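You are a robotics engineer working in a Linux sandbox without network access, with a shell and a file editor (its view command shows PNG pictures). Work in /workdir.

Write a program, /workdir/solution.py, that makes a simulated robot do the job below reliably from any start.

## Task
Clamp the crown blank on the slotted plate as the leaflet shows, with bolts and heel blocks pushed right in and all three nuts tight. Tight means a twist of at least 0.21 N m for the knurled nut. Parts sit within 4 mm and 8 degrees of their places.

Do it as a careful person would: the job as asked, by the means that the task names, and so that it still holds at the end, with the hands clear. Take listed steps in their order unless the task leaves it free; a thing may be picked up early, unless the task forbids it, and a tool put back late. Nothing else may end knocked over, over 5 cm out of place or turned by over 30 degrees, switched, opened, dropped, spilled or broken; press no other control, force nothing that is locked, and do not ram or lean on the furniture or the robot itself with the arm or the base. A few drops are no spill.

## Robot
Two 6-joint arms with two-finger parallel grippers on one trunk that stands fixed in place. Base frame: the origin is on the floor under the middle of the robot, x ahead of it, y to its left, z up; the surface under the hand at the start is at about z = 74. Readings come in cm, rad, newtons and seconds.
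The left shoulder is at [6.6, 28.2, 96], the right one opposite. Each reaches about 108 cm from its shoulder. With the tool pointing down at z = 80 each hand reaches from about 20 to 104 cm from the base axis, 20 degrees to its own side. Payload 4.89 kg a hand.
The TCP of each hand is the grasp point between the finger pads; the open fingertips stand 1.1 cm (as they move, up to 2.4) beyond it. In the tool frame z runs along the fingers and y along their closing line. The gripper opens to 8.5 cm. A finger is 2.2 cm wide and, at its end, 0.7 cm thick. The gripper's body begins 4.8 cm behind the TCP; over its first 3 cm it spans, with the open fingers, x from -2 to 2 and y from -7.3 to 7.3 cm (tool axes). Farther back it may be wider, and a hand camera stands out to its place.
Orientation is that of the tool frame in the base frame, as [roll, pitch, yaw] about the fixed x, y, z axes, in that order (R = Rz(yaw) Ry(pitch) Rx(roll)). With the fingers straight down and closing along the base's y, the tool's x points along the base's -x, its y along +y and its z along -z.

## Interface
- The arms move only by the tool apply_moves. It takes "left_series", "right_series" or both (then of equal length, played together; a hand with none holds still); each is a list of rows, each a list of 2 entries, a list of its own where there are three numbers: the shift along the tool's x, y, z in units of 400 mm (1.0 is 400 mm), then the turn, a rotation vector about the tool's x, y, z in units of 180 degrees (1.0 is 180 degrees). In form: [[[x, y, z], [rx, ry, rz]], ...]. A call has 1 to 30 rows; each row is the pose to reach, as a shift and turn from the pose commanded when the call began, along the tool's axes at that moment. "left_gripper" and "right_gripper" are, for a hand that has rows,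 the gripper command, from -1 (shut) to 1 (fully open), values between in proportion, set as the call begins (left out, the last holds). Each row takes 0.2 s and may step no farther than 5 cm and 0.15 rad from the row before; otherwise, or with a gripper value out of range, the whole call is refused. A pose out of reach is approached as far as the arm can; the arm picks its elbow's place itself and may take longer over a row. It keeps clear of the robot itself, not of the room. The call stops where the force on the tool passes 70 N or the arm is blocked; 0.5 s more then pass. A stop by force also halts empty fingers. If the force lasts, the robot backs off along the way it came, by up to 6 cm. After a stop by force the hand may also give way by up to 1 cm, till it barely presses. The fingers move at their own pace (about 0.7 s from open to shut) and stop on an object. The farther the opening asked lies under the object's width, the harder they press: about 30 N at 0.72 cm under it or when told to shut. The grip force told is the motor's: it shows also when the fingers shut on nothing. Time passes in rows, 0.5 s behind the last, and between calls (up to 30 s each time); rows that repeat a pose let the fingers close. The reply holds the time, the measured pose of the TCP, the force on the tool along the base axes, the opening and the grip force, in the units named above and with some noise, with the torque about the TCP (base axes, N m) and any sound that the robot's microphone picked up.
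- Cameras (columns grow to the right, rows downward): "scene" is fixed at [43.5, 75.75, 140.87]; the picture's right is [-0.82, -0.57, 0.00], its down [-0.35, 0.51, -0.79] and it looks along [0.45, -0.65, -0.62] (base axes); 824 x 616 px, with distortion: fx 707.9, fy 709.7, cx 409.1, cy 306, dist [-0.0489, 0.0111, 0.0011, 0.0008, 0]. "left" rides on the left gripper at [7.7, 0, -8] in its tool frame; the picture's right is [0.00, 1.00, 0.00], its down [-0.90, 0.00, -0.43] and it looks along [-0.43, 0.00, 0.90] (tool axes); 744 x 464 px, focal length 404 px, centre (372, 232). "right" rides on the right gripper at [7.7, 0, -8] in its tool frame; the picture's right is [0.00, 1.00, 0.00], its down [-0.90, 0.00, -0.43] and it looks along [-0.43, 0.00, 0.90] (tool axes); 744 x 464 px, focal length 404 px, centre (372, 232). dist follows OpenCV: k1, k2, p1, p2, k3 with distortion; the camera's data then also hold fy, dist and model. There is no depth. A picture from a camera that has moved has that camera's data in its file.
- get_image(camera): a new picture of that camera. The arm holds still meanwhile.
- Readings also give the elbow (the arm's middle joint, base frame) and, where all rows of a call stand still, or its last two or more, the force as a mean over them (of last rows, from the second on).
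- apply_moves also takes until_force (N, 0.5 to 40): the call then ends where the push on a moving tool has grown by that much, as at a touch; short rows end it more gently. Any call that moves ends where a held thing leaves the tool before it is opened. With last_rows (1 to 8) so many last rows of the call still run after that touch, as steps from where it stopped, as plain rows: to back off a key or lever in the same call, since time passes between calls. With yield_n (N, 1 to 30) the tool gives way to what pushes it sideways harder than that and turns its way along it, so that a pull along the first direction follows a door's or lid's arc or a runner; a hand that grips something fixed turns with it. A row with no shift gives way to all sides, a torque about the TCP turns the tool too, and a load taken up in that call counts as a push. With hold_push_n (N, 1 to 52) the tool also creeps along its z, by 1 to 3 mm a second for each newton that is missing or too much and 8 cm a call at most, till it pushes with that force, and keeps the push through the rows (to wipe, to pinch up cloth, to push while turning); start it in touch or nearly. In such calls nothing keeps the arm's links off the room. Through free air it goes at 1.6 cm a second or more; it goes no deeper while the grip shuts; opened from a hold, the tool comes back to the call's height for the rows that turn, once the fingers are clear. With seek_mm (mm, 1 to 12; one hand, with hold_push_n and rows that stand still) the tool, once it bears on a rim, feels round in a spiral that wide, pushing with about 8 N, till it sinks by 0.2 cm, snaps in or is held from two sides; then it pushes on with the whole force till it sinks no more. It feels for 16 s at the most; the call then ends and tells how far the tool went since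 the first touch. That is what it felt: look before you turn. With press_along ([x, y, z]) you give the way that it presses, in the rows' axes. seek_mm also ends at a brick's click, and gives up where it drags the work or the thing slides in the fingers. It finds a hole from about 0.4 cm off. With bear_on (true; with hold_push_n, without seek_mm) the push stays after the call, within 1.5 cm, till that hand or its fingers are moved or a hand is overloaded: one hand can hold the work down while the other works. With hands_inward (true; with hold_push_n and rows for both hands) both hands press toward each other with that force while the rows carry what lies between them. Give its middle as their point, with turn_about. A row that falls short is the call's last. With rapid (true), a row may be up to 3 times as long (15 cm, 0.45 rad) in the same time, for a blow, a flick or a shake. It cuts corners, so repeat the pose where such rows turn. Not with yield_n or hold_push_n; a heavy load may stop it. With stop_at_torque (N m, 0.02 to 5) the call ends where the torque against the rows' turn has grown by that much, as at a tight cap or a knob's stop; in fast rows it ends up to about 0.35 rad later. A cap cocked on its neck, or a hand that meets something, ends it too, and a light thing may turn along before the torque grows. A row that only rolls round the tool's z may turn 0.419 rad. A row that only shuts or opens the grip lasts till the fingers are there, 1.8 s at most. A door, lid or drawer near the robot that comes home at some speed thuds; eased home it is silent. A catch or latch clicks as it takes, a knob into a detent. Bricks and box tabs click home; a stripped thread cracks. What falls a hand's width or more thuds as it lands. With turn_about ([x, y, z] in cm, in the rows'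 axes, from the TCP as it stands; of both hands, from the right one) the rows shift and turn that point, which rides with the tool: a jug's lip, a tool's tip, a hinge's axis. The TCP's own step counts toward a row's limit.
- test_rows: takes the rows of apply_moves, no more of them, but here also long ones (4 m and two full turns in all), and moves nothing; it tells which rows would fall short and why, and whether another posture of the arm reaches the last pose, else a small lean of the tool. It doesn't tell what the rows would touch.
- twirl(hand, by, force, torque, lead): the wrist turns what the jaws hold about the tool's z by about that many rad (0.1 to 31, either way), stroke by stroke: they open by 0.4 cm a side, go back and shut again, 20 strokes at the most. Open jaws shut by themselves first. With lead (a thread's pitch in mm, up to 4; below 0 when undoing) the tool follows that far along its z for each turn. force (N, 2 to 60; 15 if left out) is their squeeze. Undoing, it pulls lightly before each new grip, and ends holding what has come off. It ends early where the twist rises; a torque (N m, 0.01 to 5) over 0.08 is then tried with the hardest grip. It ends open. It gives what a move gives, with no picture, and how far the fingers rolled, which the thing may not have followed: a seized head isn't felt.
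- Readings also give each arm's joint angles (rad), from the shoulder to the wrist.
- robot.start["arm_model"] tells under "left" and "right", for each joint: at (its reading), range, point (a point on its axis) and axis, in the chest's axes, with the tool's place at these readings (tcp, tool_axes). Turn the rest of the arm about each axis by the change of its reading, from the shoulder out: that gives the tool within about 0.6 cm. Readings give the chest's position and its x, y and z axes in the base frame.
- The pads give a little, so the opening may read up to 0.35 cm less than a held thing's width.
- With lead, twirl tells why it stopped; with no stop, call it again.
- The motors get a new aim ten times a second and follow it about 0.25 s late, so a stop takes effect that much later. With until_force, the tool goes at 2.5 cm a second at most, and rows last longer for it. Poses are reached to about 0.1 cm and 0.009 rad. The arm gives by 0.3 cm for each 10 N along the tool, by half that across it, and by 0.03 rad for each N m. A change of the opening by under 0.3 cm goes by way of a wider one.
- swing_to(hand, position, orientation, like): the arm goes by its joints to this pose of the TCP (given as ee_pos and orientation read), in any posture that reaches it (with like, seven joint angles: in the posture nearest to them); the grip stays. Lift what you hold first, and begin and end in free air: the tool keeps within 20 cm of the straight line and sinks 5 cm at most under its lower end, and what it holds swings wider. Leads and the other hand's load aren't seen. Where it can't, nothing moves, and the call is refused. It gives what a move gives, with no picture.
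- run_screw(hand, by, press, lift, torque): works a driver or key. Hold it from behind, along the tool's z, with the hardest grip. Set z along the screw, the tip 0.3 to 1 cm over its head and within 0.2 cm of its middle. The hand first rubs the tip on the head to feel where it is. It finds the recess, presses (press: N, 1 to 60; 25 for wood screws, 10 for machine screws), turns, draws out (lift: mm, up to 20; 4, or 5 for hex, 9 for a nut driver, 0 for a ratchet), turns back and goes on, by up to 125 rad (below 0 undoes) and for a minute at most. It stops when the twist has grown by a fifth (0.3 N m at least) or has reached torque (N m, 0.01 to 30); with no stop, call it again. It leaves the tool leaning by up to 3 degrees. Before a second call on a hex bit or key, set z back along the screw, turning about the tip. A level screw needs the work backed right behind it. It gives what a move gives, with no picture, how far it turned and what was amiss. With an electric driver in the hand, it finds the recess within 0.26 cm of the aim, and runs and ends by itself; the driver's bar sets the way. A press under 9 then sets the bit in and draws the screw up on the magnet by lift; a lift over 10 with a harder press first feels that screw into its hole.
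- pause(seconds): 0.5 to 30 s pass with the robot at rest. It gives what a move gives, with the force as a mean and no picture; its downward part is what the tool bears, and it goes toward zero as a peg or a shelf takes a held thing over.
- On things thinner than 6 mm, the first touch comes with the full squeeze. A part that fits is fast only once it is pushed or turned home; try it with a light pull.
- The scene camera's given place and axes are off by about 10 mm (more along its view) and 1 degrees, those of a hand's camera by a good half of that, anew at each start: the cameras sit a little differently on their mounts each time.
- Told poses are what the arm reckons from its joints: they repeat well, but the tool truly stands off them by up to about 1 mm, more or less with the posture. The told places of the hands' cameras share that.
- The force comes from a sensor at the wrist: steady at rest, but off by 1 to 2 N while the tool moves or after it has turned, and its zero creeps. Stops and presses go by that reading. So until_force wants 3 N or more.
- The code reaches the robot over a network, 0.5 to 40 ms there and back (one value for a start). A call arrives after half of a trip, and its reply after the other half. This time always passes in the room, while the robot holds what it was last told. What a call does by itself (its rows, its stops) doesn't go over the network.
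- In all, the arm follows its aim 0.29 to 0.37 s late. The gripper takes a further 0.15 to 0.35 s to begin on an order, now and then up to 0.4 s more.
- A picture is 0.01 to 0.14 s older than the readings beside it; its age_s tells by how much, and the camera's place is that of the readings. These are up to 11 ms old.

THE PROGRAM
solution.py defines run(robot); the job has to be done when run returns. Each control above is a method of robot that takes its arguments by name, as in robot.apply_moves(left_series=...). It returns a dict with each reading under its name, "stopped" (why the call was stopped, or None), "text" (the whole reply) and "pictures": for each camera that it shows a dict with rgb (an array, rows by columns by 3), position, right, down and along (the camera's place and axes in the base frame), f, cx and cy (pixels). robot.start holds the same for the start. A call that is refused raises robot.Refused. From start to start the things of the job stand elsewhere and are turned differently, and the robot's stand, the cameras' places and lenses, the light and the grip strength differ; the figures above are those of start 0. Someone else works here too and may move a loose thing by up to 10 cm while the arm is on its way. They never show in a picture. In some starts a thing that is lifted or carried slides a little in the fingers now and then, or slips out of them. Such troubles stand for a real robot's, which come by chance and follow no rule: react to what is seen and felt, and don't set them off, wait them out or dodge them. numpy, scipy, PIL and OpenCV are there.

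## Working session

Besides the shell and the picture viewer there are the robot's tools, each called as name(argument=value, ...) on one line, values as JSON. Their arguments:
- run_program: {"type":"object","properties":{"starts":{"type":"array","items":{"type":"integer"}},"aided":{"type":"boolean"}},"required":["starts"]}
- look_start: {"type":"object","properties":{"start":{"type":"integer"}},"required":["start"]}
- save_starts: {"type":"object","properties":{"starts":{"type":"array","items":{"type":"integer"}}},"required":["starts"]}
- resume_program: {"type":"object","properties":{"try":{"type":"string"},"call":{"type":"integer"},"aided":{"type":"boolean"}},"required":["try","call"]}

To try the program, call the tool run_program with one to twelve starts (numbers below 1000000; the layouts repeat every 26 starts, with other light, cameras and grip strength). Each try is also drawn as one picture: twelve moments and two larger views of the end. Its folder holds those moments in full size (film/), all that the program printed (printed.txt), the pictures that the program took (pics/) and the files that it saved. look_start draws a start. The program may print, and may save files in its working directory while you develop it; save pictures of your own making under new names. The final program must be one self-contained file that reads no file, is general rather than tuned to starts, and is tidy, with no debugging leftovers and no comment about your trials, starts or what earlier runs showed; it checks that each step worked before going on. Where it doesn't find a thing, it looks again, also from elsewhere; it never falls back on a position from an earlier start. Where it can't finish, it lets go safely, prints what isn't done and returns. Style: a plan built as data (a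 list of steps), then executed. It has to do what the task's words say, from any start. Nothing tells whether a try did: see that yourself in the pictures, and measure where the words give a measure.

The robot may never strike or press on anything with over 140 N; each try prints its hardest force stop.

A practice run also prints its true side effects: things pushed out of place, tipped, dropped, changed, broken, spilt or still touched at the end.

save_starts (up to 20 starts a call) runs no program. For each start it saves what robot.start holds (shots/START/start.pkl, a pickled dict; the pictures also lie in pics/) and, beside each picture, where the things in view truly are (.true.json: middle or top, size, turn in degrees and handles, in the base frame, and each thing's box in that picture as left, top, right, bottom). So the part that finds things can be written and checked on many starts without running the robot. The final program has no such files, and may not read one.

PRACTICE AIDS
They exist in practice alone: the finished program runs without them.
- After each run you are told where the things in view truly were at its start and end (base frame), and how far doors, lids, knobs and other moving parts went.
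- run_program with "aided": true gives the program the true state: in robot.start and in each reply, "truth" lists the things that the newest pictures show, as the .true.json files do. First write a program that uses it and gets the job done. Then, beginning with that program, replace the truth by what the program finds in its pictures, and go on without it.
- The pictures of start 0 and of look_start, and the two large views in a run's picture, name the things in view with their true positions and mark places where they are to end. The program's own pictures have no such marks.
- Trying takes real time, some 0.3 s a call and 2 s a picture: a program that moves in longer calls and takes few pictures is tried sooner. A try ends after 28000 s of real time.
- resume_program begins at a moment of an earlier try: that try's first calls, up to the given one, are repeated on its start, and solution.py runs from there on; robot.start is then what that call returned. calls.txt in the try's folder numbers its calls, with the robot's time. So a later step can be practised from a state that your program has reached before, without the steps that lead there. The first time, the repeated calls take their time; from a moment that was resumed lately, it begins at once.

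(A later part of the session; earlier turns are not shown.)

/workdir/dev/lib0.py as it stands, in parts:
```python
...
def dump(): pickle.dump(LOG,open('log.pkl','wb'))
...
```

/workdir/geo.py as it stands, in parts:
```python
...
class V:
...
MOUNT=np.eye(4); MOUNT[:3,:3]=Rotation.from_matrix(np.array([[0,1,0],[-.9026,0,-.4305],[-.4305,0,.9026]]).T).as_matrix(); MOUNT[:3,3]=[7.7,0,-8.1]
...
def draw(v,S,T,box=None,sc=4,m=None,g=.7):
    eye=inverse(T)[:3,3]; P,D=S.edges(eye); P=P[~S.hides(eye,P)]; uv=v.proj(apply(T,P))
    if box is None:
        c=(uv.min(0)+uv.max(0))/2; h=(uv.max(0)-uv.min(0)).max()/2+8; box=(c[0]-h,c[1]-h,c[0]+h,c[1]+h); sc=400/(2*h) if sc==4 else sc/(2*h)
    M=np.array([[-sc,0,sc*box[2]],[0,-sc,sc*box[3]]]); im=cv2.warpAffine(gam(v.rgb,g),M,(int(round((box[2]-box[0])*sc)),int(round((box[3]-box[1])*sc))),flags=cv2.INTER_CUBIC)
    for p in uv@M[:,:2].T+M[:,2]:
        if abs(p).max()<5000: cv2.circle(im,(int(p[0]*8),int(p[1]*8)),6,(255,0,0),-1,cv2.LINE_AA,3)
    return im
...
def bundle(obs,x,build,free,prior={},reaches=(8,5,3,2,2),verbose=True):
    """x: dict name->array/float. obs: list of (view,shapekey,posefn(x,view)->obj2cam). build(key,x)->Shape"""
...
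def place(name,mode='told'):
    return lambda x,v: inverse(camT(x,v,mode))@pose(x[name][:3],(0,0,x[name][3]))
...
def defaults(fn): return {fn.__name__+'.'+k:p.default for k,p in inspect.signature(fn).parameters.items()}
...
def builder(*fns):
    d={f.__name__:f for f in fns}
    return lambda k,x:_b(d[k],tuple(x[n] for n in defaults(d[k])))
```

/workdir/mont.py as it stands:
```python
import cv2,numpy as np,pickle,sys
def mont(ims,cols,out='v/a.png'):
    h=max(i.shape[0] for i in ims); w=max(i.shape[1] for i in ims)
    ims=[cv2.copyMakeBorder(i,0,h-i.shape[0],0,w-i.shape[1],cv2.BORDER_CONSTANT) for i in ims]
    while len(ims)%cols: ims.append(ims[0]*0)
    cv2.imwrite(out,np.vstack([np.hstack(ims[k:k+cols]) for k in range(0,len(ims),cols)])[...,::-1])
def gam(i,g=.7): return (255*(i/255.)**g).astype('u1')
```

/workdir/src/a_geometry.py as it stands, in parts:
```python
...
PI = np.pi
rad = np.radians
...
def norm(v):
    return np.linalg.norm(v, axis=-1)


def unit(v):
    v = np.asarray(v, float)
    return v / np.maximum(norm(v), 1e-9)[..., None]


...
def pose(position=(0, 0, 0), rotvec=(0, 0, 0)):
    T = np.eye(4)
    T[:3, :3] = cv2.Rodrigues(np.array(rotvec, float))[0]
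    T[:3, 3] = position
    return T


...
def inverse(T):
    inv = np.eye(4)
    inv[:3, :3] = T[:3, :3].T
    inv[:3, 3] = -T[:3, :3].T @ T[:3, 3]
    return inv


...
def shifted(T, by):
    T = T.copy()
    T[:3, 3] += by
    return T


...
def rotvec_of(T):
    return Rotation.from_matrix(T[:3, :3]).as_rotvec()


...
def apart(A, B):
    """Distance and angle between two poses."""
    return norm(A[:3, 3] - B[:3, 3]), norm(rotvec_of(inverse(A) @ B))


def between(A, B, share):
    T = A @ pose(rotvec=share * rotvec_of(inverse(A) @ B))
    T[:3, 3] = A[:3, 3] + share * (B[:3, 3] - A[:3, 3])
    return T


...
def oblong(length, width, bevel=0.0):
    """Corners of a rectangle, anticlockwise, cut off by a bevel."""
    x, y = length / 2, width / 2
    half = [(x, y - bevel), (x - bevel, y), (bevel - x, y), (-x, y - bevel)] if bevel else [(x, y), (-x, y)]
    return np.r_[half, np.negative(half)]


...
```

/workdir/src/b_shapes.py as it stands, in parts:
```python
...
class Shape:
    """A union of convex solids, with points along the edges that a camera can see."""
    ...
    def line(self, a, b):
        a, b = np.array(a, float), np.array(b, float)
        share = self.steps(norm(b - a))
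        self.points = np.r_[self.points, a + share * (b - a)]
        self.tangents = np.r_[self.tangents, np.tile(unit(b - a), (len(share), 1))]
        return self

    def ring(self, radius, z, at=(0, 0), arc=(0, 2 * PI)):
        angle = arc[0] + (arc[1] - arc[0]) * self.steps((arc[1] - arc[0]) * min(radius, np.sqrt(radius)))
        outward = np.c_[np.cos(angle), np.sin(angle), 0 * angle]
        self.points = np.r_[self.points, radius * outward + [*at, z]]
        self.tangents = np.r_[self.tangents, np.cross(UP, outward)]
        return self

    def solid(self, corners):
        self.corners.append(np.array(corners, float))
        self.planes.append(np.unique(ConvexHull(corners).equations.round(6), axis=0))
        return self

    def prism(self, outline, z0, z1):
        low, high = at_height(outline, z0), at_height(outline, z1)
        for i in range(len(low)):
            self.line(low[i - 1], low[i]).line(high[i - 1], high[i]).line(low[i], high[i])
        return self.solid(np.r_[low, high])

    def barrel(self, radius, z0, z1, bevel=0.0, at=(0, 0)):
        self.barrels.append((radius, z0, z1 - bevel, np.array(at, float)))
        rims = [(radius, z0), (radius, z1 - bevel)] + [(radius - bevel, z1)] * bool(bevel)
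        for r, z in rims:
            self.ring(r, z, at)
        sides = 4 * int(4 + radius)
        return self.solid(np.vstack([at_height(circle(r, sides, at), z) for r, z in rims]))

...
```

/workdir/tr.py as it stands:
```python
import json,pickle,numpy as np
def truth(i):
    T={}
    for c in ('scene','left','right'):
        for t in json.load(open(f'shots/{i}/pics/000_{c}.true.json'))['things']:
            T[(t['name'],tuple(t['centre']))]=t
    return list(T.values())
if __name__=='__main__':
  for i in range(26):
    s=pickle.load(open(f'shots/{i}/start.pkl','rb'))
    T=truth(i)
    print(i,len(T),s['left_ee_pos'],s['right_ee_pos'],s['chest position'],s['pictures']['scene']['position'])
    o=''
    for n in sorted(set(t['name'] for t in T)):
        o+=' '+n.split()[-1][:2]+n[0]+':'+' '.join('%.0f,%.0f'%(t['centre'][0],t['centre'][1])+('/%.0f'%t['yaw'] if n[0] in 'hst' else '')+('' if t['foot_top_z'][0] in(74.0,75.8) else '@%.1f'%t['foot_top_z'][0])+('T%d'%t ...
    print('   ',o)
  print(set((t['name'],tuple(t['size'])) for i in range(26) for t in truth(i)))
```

View /workdir/v/a.png

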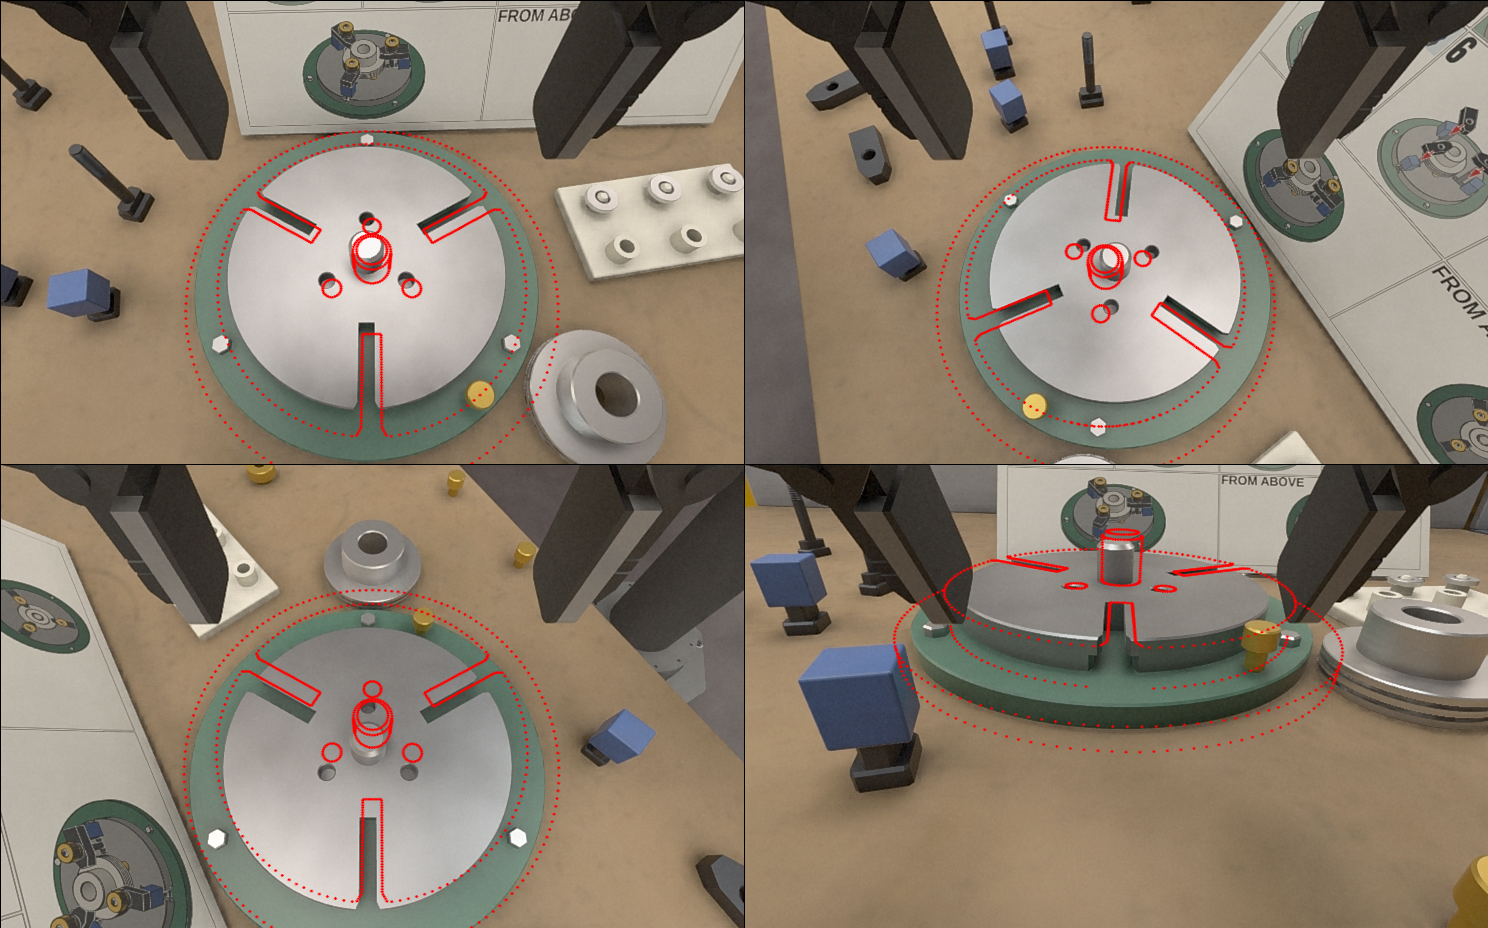

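```bash
cd /workdir; cat > t2.py <<'E'
from geo import *
L=[V(l) for l in pickle.load(open('runs/007_start0/log.pkl','rb'))]
L5=[V(l) for l in pickle.load(open('runs/005_start0/log.pkl','rb'))[:-1]]
vs=L[3:13]+[L[15],L[16],L5[3],L5[5],L5[6],L5[7]]
x=dict(left=np.zeros(6),P=np.array([87.9,8.8,74,PI]),f=404.5,**defaults(plate)); B=builder(plate)
x.update({'plate.Rb':12.3,'plate.Rp':9.4,'plate.zp':5.6,'plate.w':.55})
for mode in ('told','tool'):
    obs=[(v,'plate',place('P',mode)) for v in vs]
    x=bundle(obs,x,B,['left','P','plate.Rb','plate.Rp'],reaches=(14,14,10,8,6,4),verbose=False)
    x=bundle(obs,x,B,['left','P']+list(defaults(plate)),reaches=(5,5,4,3,3,2,2))
    y=bundle(obs,x,B,['left','P','f']+list(defaults(plate)),dict(f=10),reaches=(2,2))
    for v in vs: v.f=404.5
    if mode=='told':
        pickle.dump(x,open('x0.pkl','wb'))
        mont([draw(v,B('plate',x),place('P')(x,v),sc=800) for v in (vs[0],vs[9])],2)
E
time python3 t2.py
```

```text
med [0.196 0.138 0.63  0.672 0.791 0.146 0.156 0.144 0.139 0.226 0.376 0.349 0.153 0.194 0.625 0.281] all 0.238
{'left': [0.3681, 0.3874, 0.4108, 0.0062, -0.0063, 0.0024], 'P': [87.9149, 9.0745, 74.0656, 3.1425], 'plate.Rb': 12.3387, 'plate.hb': 1.2152, 'plate.Rp': 9.5416, 'plate.hp': 2.937, 'plate.rp': 1.1576, 'plate.zp': 5.3338, 'plate.cp': 0.2427, 'plate.rh': 0.5873, 'plate.Rh': 3.1067, 'plate.r0': 4.4243, 'plate.w': 0.5213, 'plate.wm': 0.7229, 'plate.lm': 0.4222, 'plate.wl': 1.25, 'plate.hl': 0.9}
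med [0.196 0.137 0.628 0.664 0.801 0.145 0.165 0.151 0.134 0.23  0.362 0.37  0.149 0.191 0.586 0.285] all 0.236
{'left': [0.3697, 0.3833, 0.4073, 0.0061, -0.0063, 0.0025], 'P': [87.9147, 9.074, 74.061, 3.1424], 'f': 404.5674, 'plate.Rb': 12.3323, 'plate.hb': 1.2314, 'plate.Rp': 9.5413, 'plate.hp': 2.944, 'plate.rp': 1.1576, 'plate.zp': 5.3402, 'plate.cp': 0.2427, 'plate.rh': 0.5872, 'plate.Rh': 3.1066, 'plate.r0': 4.4245, 'plate.w': 0.5212, 'plate.wm': 0.7225, 'plate.lm': 0.4228, 'plate.wl': 1.25, 'plate.hl': 0.9}
med [0.173 0.133 0.519 1.008 0.909 0.46  0.13  0.17  0.55  0.249 0.357 0.292 0.175 0.415 0.696 0.319] all 0.322
{'left': [0.3476, 0.3982, 0.4875, 0.0064, -0.0066, 0.004], 'P': [88.024, 9.0829, 74.0102, 3.1419], 'plate.Rb': 12.3203, 'plate.hb': 1.2288, 'plate.Rp': 9.5213, 'plate.hp': 2.959, 'plate.rp': 1.1546, 'plate.zp': 5.3472, 'plate.cp': 0.2422, 'plate.rh': 0.5818, 'plate.Rh': 3.0996, 'plate.r0': 4.4169, 'plate.w': 0.5212, 'plate.wm': 0.7174, 'plate.lm': 0.4212, 'plate.wl': 1.25, 'plate.hl': 0.9}
med [0.162 0.122 0.497 1.018 0.932 0.477 0.134 0.175 0.542 0.26  0.356 0.284 0.181 0.401 0.676 0.313] all 0.318
{'left': [0.3527, 0.39, 0.4436, 0.0061, -0.0067, 0.0039], 'P': [88.0231, 9.0828, 74.0029, 3.1419], 'f': 405.2498, 'plate.Rb': 12.3142, 'plate.hb': 1.2402, 'plate.Rp': 9.5205, 'plate.hp': 2.9649, 'plate.rp': 1.155, 'plate.zp': 5.3522, 'plate.cp': 0.2421, 'plate.rh': 0.5826, 'plate.Rh': 3.0989, 'plate.r0': 4.4155, 'plate.w': 0.521, 'plate.wm': 0.7172, 'plate.lm': 0.4235, 'plate.wl': 1.25, 'plate.hl': 0.9}
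real	0m10.645s
user	0m12.385s
sys	0m0.352s
```

View /workdir/v/a.png

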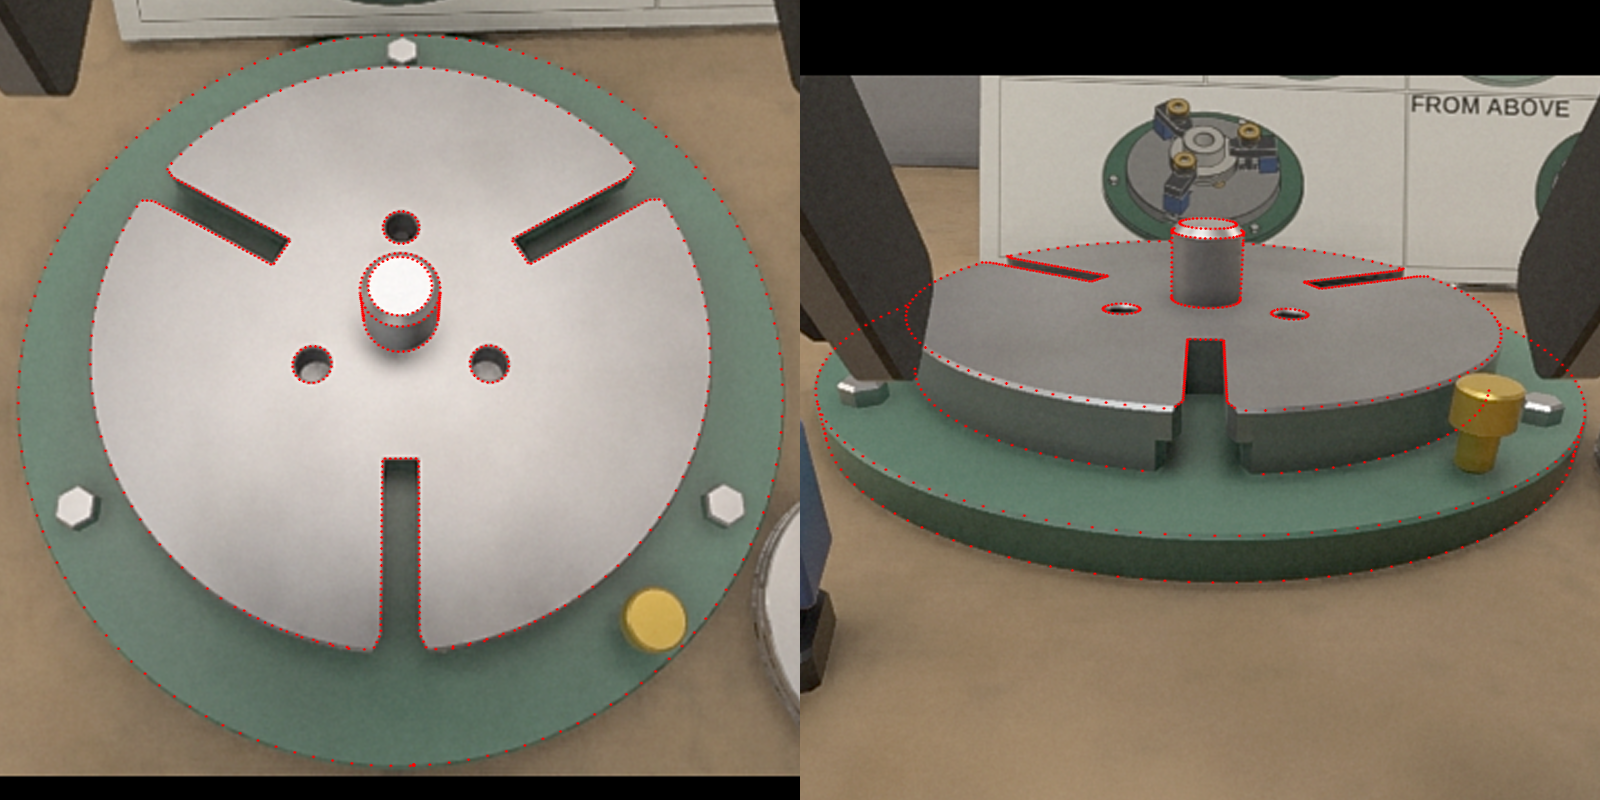

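```bash
cd /workdir; cat >> geo.py <<'E'
def button(r=.8,rs=.48,hs=1.2,h=2.2,c=.08): return Shape(.06).barrel(rs,0,hs).barrel(r,hs,h,c)
def nut(r=1.35,rs=.95,hs=.5,h=1.6,c=.06,rh=.52): return Shape(.06).barrel(rs,0,hs).barrel(r,hs,h,c).ring(rh,h)
def washer(r=1.2,h=.4,c=.05,rh=.62): return Shape(.06).barrel(r,0,h,c).ring(rh,h)
def blank(r=4.2,hf=1.4,rb=2.5,h=3.8,c=.08,rh=1.25): return Shape(.08).barrel(r,0,hf,c).barrel(rb,hf,h,c).ring(rh,h)
def bolt(l=2.4,w=1.8,hf=.75,ln=2.1,wn=.96,hn=1.6,r=.48,h=7.9,rt=.44):
    return Shape(.08).prism(oblong(l,w,.12),0,hf).prism(oblong(ln,wn,.1),hf,hn).barrel(r,hn,5.2).barrel(rt,5.2,h)
def heel(l=2.2,w=1.8,hf=.75,ln=1.9,wn=.96,hn=1.85,lb=2.2,wb=2.4,h=4.3):
    return Shape(.08).prism(oblong(l,w,.12),0,hf).prism(oblong(ln,wn,.1),hf,hn).prism(oblong(lb,wb),hn,h)
def strap(back=3.3,nose=2.5,sh=1.3,w=1.2,wn=.6,h=1.4,rh=.6):
    return Shape(.08).prism([(back,w),(-sh,w),(-nose,wn),(-nose,-wn),(-sh,-w),(back,-w)],0,h).ring(rh,h-.1)
E
cat > t3.py <<'E'
from geo import *
L=[V(l) for l in pickle.load(open('runs/007_start0/log.pkl','rb'))]
L5=[V(l) for l in pickle.load(open('runs/005_start0/log.pkl','rb'))[:-1]]
x=pickle.load(open('x0.pkl','rb')); fns=(button,nut,washer,blank,bolt,heel,strap); B=builder(plate,*fns)
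for f in fns: x.update(defaults(f))
x['right']=np.zeros(6)
x.update(H=np.array([72.8,16.9,74,rad(15)]),U=np.array([67.1,.2,74,0]),S=np.array([72,28.6,74,rad(92)]),B=np.array([87.6,39.4,74,rad(4)]),W=np.array([94.1,-14.2,75.8,0]),K=np.array([79.1,-5.6,74,0]),K2=np.array([80.3,-6.2,74,0]),N=np.array([82.6,-21.6,74,0]))
ims=[]
for n,f,vs in (('H',heel,[L[14],L[15],L[12],L[3],L[4],L[8]]),('U',button,[L[16],L5[7],L5[8],L5[12]]),('S',strap,[L[17],L[18],L5[7],L5[8],L5[9]]),('B',bolt,[L[19],L[20],L[13],L[14]]),('W',washer,[L5[6],L5[5],L5[3]]),('K',blank,[L[3],L[9],L[10]])):
    print(n); x=bundle([(v,f.__name__,place(n)) for v in vs],x,B,[n],reaches=(6,4),verbose=False)
    x=bundle([(v,f.__name__,place(n)) for v in vs],x,B,[n]+list(defaults(f)),{k:.03 for k in defaults(f)},reaches=(4,3,2,2,1.5))
    ims+=[draw(v,B(f.__name__,x),place(n)(x,v)) for v in vs[:2 if n in 'HB' else 1]]
obs=[(L[i],'plate',place('P')) for i in (32,33)]+[(L[i],'blank',place('K2')) for i in (32,33)]+[(L[i],'nut',place('N')) for i in (34,35)]+[(L[i],'washer',place('W')) for i in (30,31)]
x=bundle(obs,x,B,['right'],reaches=(16,16,12,8,6,4))
x=bundle(obs+[(L5[6],'nut',place('N'))],x,B,['right','K2','N','W']+[k for f in (blank,nut,washer) for k in defaults(f)],{k:.05 for k in x if '.' in k},reaches=(4,3,2,2,1.5))
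ims+=[draw(v,B(k,x),f(x,v)) for v,k,f in (obs[2],obs[5],obs[6],obs[7])]
pickle.dump(x,open('x1.pkl','wb'))
mont(ims,4)
mont([gam(L[i].rgb[::-1,::-1],.5)[:240] for i in (21,23,24,26)],2,'v/b.png')
E
time python3 t3.py
```

```text
H
med [ 0.348  0.314  0.301 -1.     0.192 -1.   ] all 0.302
{'H': [72.7182, 16.9369, 74.1274, 0.2619], 'heel.l': 2.1691, 'heel.w': 1.7929, 'heel.hf': 0.7918, 'heel.ln': 1.8956, 'heel.wn': 0.9815, 'heel.hn': 1.7993, 'heel.lb': 2.1488, 'heel.wb': 2.3492, 'heel.h': 4.2925}
U
med [0.421 0.298 0.419 0.367] all 0.37
{'U': [67.0107, 0.2519, 74.1072, 0.0005], 'button.r': 0.7551, 'button.rs': 0.4813, 'button.hs': 1.1644, 'button.h': 2.2124, 'button.c': 0.0313}
S
med [0.2   0.127 0.345 0.151 0.392] all 0.202
{'S': [71.9622, 28.6744, 74.1411, 1.6117], 'strap.back': 3.2909, 'strap.nose': 2.4954, 'strap.sh': 1.2955, 'strap.w': 1.179, 'strap.wn': 0.5835, 'strap.h': 1.3699, 'strap.rh': 0.6}
B
med [0.38  0.22  0.262 0.399] all 0.274
{'B': [87.4437, 39.5329, 74.1157, 0.0735], 'bolt.l': 2.3774, 'bolt.w': 1.7803, 'bolt.hf': 0.7813, 'bolt.ln': 2.1363, 'bolt.wn': 0.9679, 'bolt.hn': 1.5922, 'bolt.r': 0.4805, 'bolt.h': 7.8825, 'bolt.rt': 0.4293}
W
med [0.191 0.137 0.124] all 0.15
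{'W': [93.9737, -14.1151, 75.9836, 0.0006], 'washer.r': 1.1607, 'washer.h': 0.4181, 'washer.c': 0.0037, 'washer.rh': 0.5799}
K
med [0.252 0.253 0.272] all 0.262
{'K': [79.0625, -5.5691, 74.124, -0.0033], 'blank.r': 4.2066, 'blank.hf': 1.4271, 'blank.rb': 2.5073, 'blank.h': 3.7487, 'blank.c': 0.0015, 'blank.rh': 1.2498}
med [0.817 1.175 1.198 0.594 0.926 0.837 2.655 1.021] all 0.979
{'right': [-0.0593, 0.1054, 0.0111, -0.0, 0.0013, 0.0065]}
med [0.415 0.484 0.463 0.286 0.321 0.528 0.134 0.164 0.126] all 0.301
{'right': [-0.2961, 0.0332, 0.221, -0.0066, 0.0092, -0.0055], 'K2': [80.3672, -6.2052, 74.0963, -0.0], 'N': [82.6388, -21.6845, 74.047, -0.0001], 'W': [94.092, -14.2664, 75.8406, 0.0006], 'blank.r': 4.1663, 'blank.hf': 1.4841, 'blank.rb': 2.5475, 'blank.h': 3.7368, 'blank.c': 0.0038, 'blank.rh': 1.247, 'nut.r': 1.339, 'nut.rs': 0.9283, 'nut.hs': 0.476, 'nut.h': 1.5932, 'nut.c': -0.0012, 'nut.rh': 0.5568, 'washer.r': 1.1526, 'washer.h': 0.4164, 'washer.c': 0.0022, 'washer.rh': 0.5892}
real	0m3.798s
user	0m4.152s
sys	0m0.320s
```

View /workdir/v/a.png

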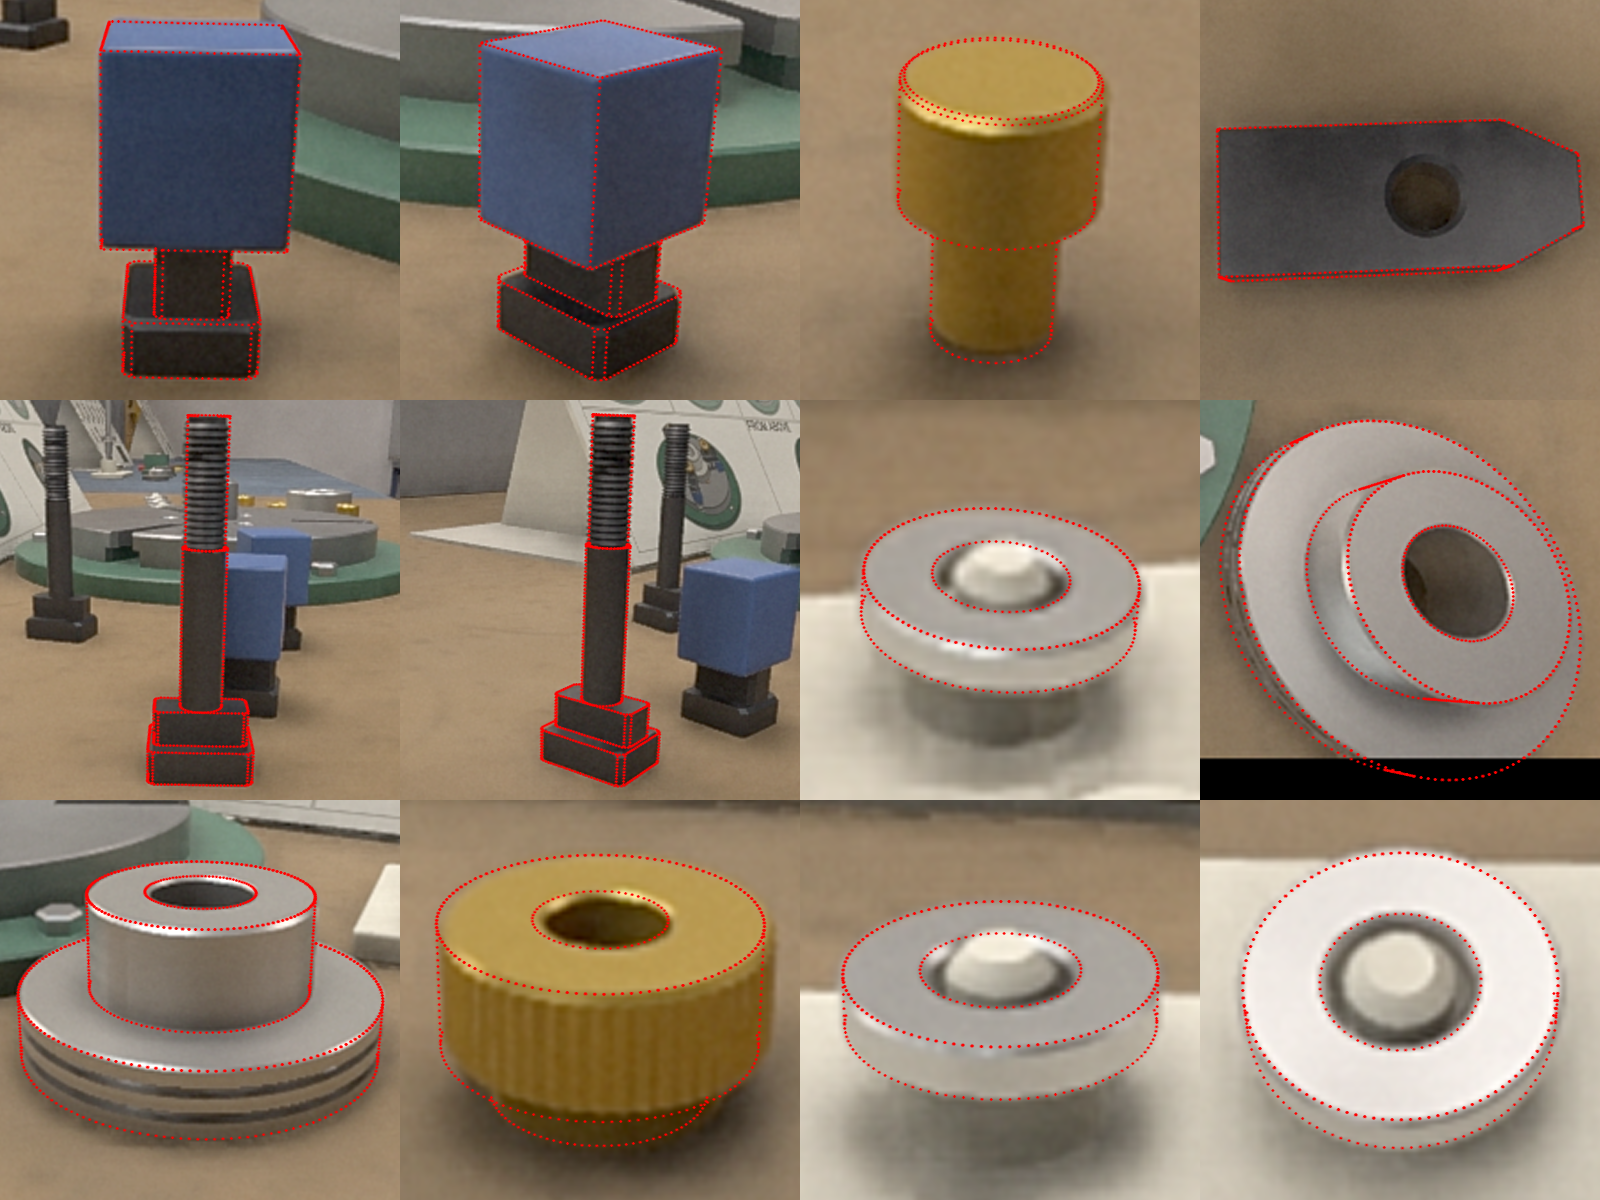

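View /workdir/v/b.png

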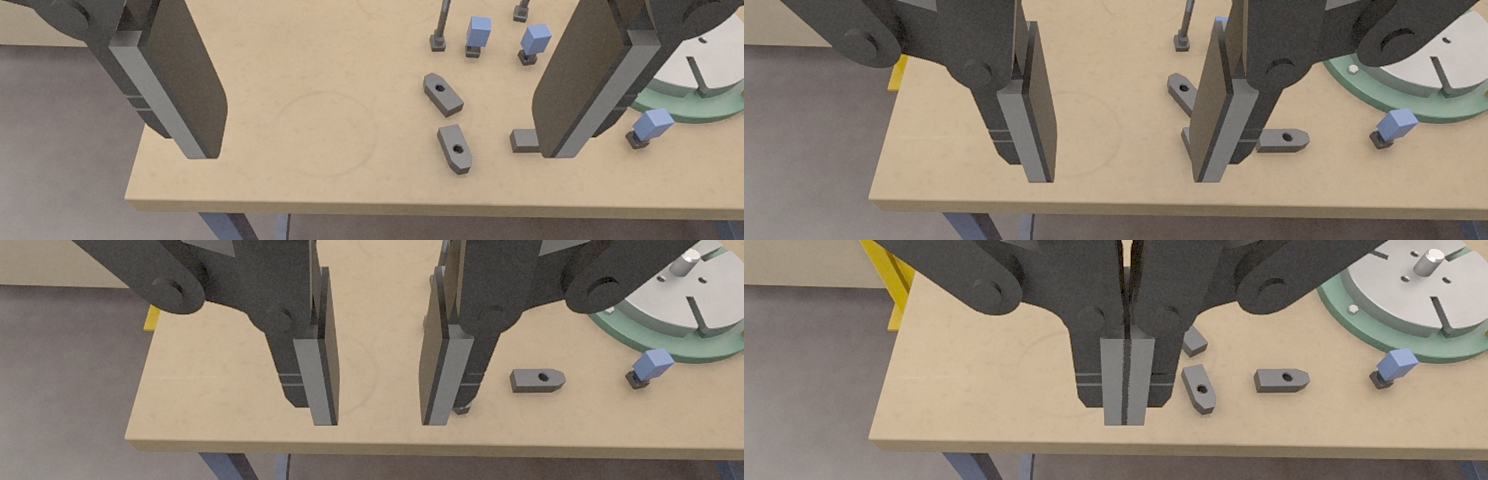

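```bash
cd /workdir; cat >> geo.py <<'E'
def finger(g=4.25,tip=1.1,w=1.1,t=.75,l=3.75):
    S=Shape(.08)
    for s in (1,-1):
        S.solid([[x,s*y,z] for x in(-w,w) for y in (g,g+t) for z in (tip-l,tip)])
        S.line([w,s*g,tip],[w,s*(g+t),tip]).line([w,s*g,tip],[-w+.2,s*g,tip]).line([-w,s*g,tip-.3],[-w,s*g,tip-l+.3]).line([w,s*(g+t),tip],[w,s*(g+t),tip-l]).line([w,s*(g+.1),tip-l],[w,s*(g+t-.25),tip-l])
    return S
E
cat > t4.py <<'E'
from geo import *
L=[V(l) for l in pickle.load(open('runs/007_start0/log.pkl','rb'))]
x=pickle.load(open('x1.pkl','rb')); B=builder(finger); x.update(defaults(finger)); ims=[]
for i in (13,17,21,22,23,24,25,26,33,34):
    v=L[i]; x.update(defaults(finger)); x['finger.g']=v.gap/2; x['finger.tip']=1.1+np.sqrt(5.715**2-(v.gap/2-.55)**2)-4.345; x['F']=np.zeros(3); print(v.gap,x['finger.tip'])
    f=lambda x,v: inverse(MOUNT@pose(x[v.side][:3],x[v.side][3:]))@pose(x['F'])
    x=bundle([(v,'finger',f)],x,B,['F'],reaches=(8,6,4,3),verbose=False)
    x=bundle([(v,'finger',f)],x,B,['F','finger.g','finger.t','finger.l'],reaches=(3,2,2))
    if i in (17,24): ims.append(draw(v,B('finger',x),f(x,v),(60,260,660,464),2.5))
mont(ims,1)
E
python3 t4.py
```

```text
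8.53 1.0978101501216928
med [0.128] all 0.128
{'F': [-0.2088, 0.0584, 0.1123], 'finger.g': 4.3903, 'finger.t': 0.7223, 'finger.l': 3.9263}
8.53 1.0978101501216928
med [0.119] all 0.119
{'F': [-0.2464, 0.0558, 0.1483], 'finger.g': 4.4094, 'finger.t': 0.733, 'finger.l': 3.8838}
8.53 1.0978101501216928
med [0.122] all 0.122
{'F': [-0.3692, 0.0518, 0.2844], 'finger.g': 4.474, 'finger.t': 0.7697, 'finger.l': 3.9634}
6.05 1.9062716876515067
med [0.164] all 0.164
{'F': [-0.9011, 0.0262, 0.9237], 'finger.g': 3.3598, 'finger.t': 0.8781, 'finger.l': 4.1043}
4.05 2.276376639933198
med [0.171] all 0.171
{'F': [-0.8101, 0.0294, 0.8189], 'finger.g': 2.2246, 'finger.t': 0.823, 'finger.l': 4.1532}
2.45 2.4299977973564006
med [0.144] all 0.144
{'F': [-0.7129, 0.0329, 0.6839], 'finger.g': 1.3294, 'finger.t': 0.7792, 'finger.l': 4.051}
1.22 2.469685030690669
med [0.116] all 0.116
{'F': [-0.5192, 0.0416, 0.3604], 'finger.g': 0.6614, 'finger.t': 0.7329, 'finger.l': 3.9271}
0.0 2.4434729936952335
med [0.085] all 0.085
{'F': [-0.5879, -0.0596, 0.4625], 'finger.g': -0.0, 'finger.t': 0.72, 'finger.l': 3.7436}
8.53 1.0978101501216928
med [0.247] all 0.247
{'F': [-0.9511, 0.0121, 1.1872], 'finger.g': 4.8132, 'finger.t': 0.9581, 'finger.l': 4.0952}
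8.53 1.0978101501216928
med [0.289] all 0.289
{'F': [-0.9888, 0.0153, 1.2378], 'finger.g': 4.8327, 'finger.t': 0.9679, 'finger.l': 4.1753}
```

View /workdir/v/a.png

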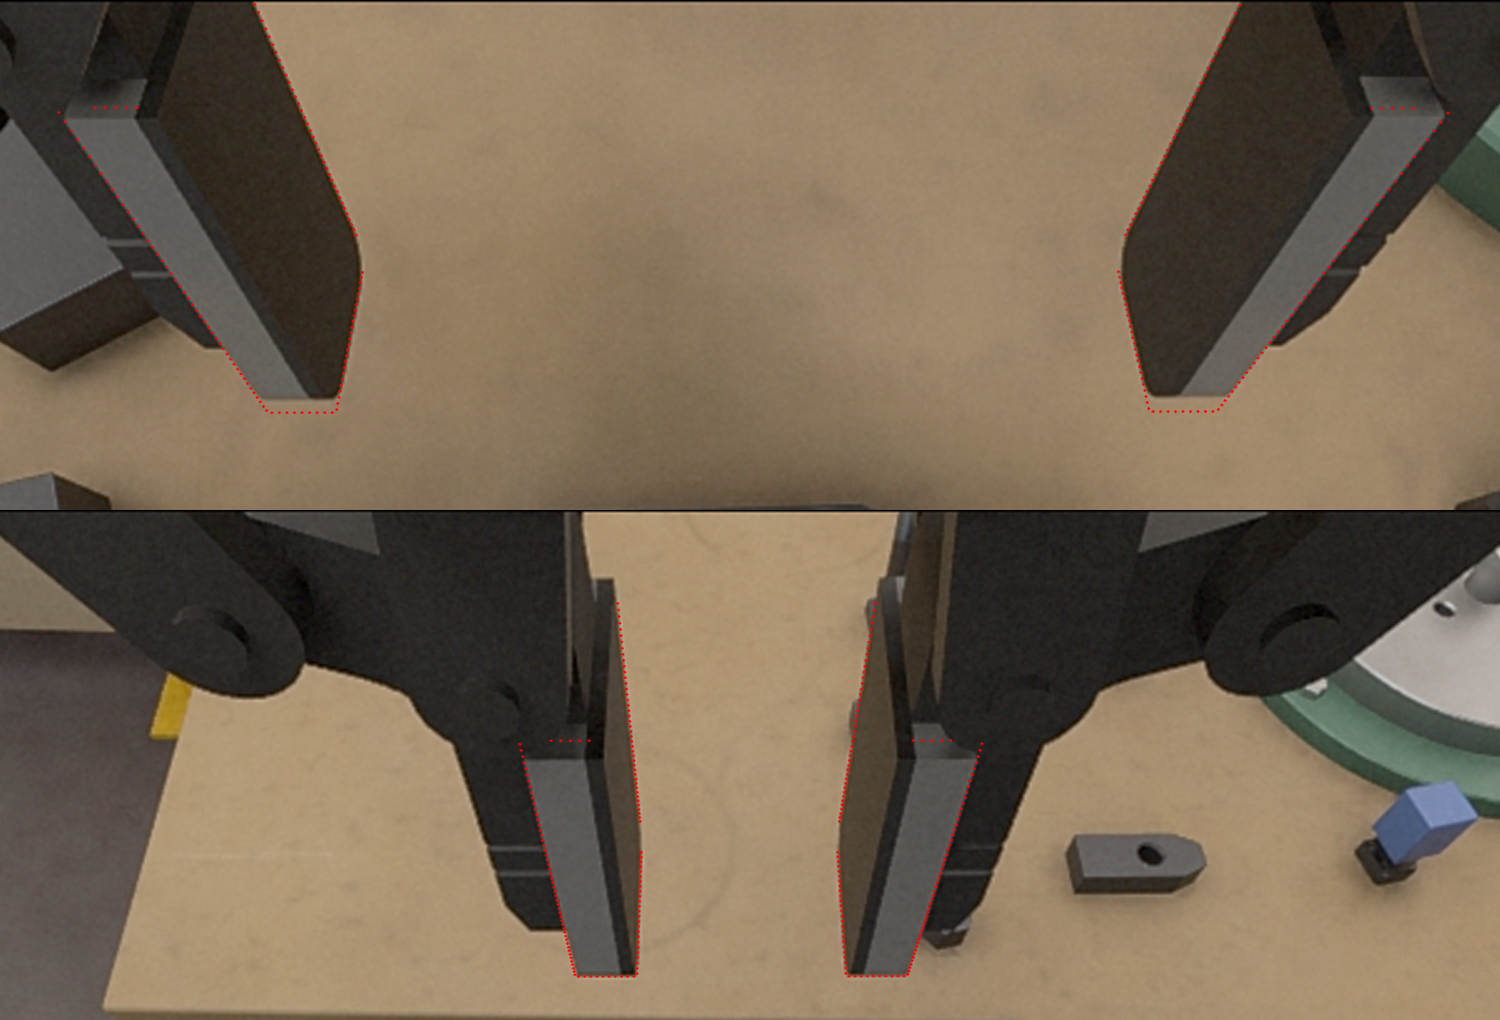

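```bash
cd /workdir
cat > dev/arm1.py <<'E'
import pickle
LOG=[]
DOWN = pose(rotvec=(0, PI, 0))
def tool(position,yaw=0,tilt=0): return pose(position,(0,0,yaw))@pose(rotvec=(0,-tilt,0))@DOWN
class Arm:
    def __init__(s,robot,side):
        s.robot,s.side=robot,side; s.sign=1 if side=='left' else -1; s.off=np.zeros(3); s.offR=np.eye(3); s.read(robot.start)
    def read(s,r):
        k=s.side; s.rep=r; s.raw=pose(r[k+'_ee_pos'],Rotation.from_euler('xyz',r[k+'_orientation']).as_rotvec())
        s.F=np.array(r[k+'_ft_force']); s.M=np.array(r[k+'_wrist_torque']); s.gap=r[k+'_finger_gap']; s.gf=r[k+'_finger_force']
    @property
    def T(s):
        T=shifted(s.raw,s.off); T[:3,:3]=s.offR@T[:3,:3]; return T
    def stretch(s,T):
        W=T[:3,3]-24.2*T[:3,2]-[6,42*s.sign,96]; h=np.arctan2(W[1],W[0])+s.sign*np.arcsin(13.4/norm(W[:2]))
        n=np.array([-np.sin(h),np.cos(h),0]); a=unit(np.cross(T[:3,2],n)); return norm(W+13.4*s.sign*n-10*a)
    def play(s,Ts,grip=None,**kw):
        for i in range(0,len(Ts),30):
            I=inverse(s.T); a={s.side+'_series':[[((I@T)[:3,3]/40).tolist(),(rotvec_of(I@T)/PI).tolist()] for T in Ts[i:i+30]]}
            if grip is not None: a[s.side+'_gripper']=float(np.clip(grip/4.25-1,-1,1))
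            s.read(s.robot.apply_moves(**a,**kw)); s.goal=Ts[-1]
            if s.rep['stopped']: break
        return s.rep
    def line(s,A,B,step=4.5):
        d,a=apart(A,B); n=int(max(d/step,a/.14))+1
        return [between(A,B,k/n) for k in range(1,n+1)]
    def go(s,T=None,step=4.5,wait=0,**kw):
        T=s.T if T is None else T
        return s.play(s.line(s.T,T,step)+[T]*wait,**kw)
    def by(s,d,**kw): return s.go(shifted(s.T,d),**kw)
    def show(s,tag=''):
        print(tag,s.side[0],s.rep['time_s'],s.T[:3,3].round(2),'e',(s.T-s.goal)[:3,3].round(2),(1000*rotvec_of(s.T@inverse(s.goal))).round(),'F',s.F,s.M,'g',s.gap,s.gf,'|'.join(x for x in s.rep['text'].split('\n') if not x.startswith(('left_','right_','time_s','chest')) and 'allow' not in x))
    def aim(s,pt,dist,yaw=0,tilt=0,up=0):
        T=tool(pt,yaw,tilt); a=np.array([-np.sin(.445-up),0,np.cos(.445-up)])
        return T@pose(-(np.array([7.7,0,-8.1])+a*dist))
    def pic(s,tag='',cam=None):
        cam=cam or s.side
        rep=s.robot.get_image(camera=cam); rep['last']={k:v for k,v in s.rep.items() if k!='pictures'}; LOG.append((tag,cam,rep))
        if cam==s.side:
            v=V(LOG[-1]); S=v.told@inverse(MOUNT); s.off=S[:3,3]-s.raw[:3,3]; s.offR=S[:3,:3]@s.raw[:3,:3].T; return v
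def run(robot):
    import sys,traceback; o=sys.stdout; sys.stdout=open('out.txt','w')
    try: main(robot)
    except Exception: traceback.print_exc(file=sys.stdout); print('crash',file=o)
    pickle.dump(LOG,open('log.pkl','wb')); sys.stdout.flush()
E
cat > mk.sh <<'E'
(cat src/a_geometry.py src/b_shapes.py; grep -v "^exec\|^from mont" geo.py; cat dev/arm1.py; for f in "$@"; do cat dev/$f.py; done) > solution.py; python3 -m py_compile solution.py
E
cat > dev/e3.py <<'E'
def main(robot):
    L=Arm(robot,'left'); R=Arm(robot,'right')
    R.go(tool([50,-48,105]))
    c=[81.8,1.8,77]
    for A in (L,R):
        A.go(tool([65,A.sign*10,102]))
        h=-A.sign*rad(25)
        for d,yaw,tilt,g in ((38,0,0,8.5),(28,0,-15,8.5),(28,50,0,6),(28,100,0,8.5),(30,140,-15,8.5),(28,50,20,4),(20,0,0,3),(24,0,30,2),(28,-50,20,1),(28,-50,0,7),(28,-100,0,8.5),(30,-140,-15,8.5),(24,-30,10,5)):
            T=A.aim(c,d,h+rad(yaw),rad(tilt),rad(5))
            if A.stretch(T)>81: print('skip',yaw); continue
            A.go(T,grip=g,wait=1); A.show('v'); A.pic('plate')
        # precision
        T=tool([70,A.sign*5,90],h); A.go(T,grip=0); A.show('a')
        for k in range(3): A.go(T); A.show('corr')
        for d in ([0,0,-3],[1,0,0],[.1,0,0],[0,.05,0],[0,0,3]): A.by(d); A.show(str(d))
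        A.go(tool([76,A.sign*4+1.8,81],h)); A.pic('pre'); A.show('pre')
        A.by([0,0,-2.5],step=.1,until_force=4); A.show('touch')
        A.read(robot.pause(seconds=.5)); A.show('pause'); A.pic('touch')
        for k in range(3): A.by([0,0,-.1]); A.show('press')
        for k in range(5): A.by([0,0,.1]); A.show('rel')
        A.by([0,0,1]); A.by([0,0,-2.5],step=.5,until_force=4); A.show('fast touch')
        A.by([0,0,15]); A.go(tool([50,A.sign*48,105]))
E
sh mk.sh e3
```

```text
(no output)
```

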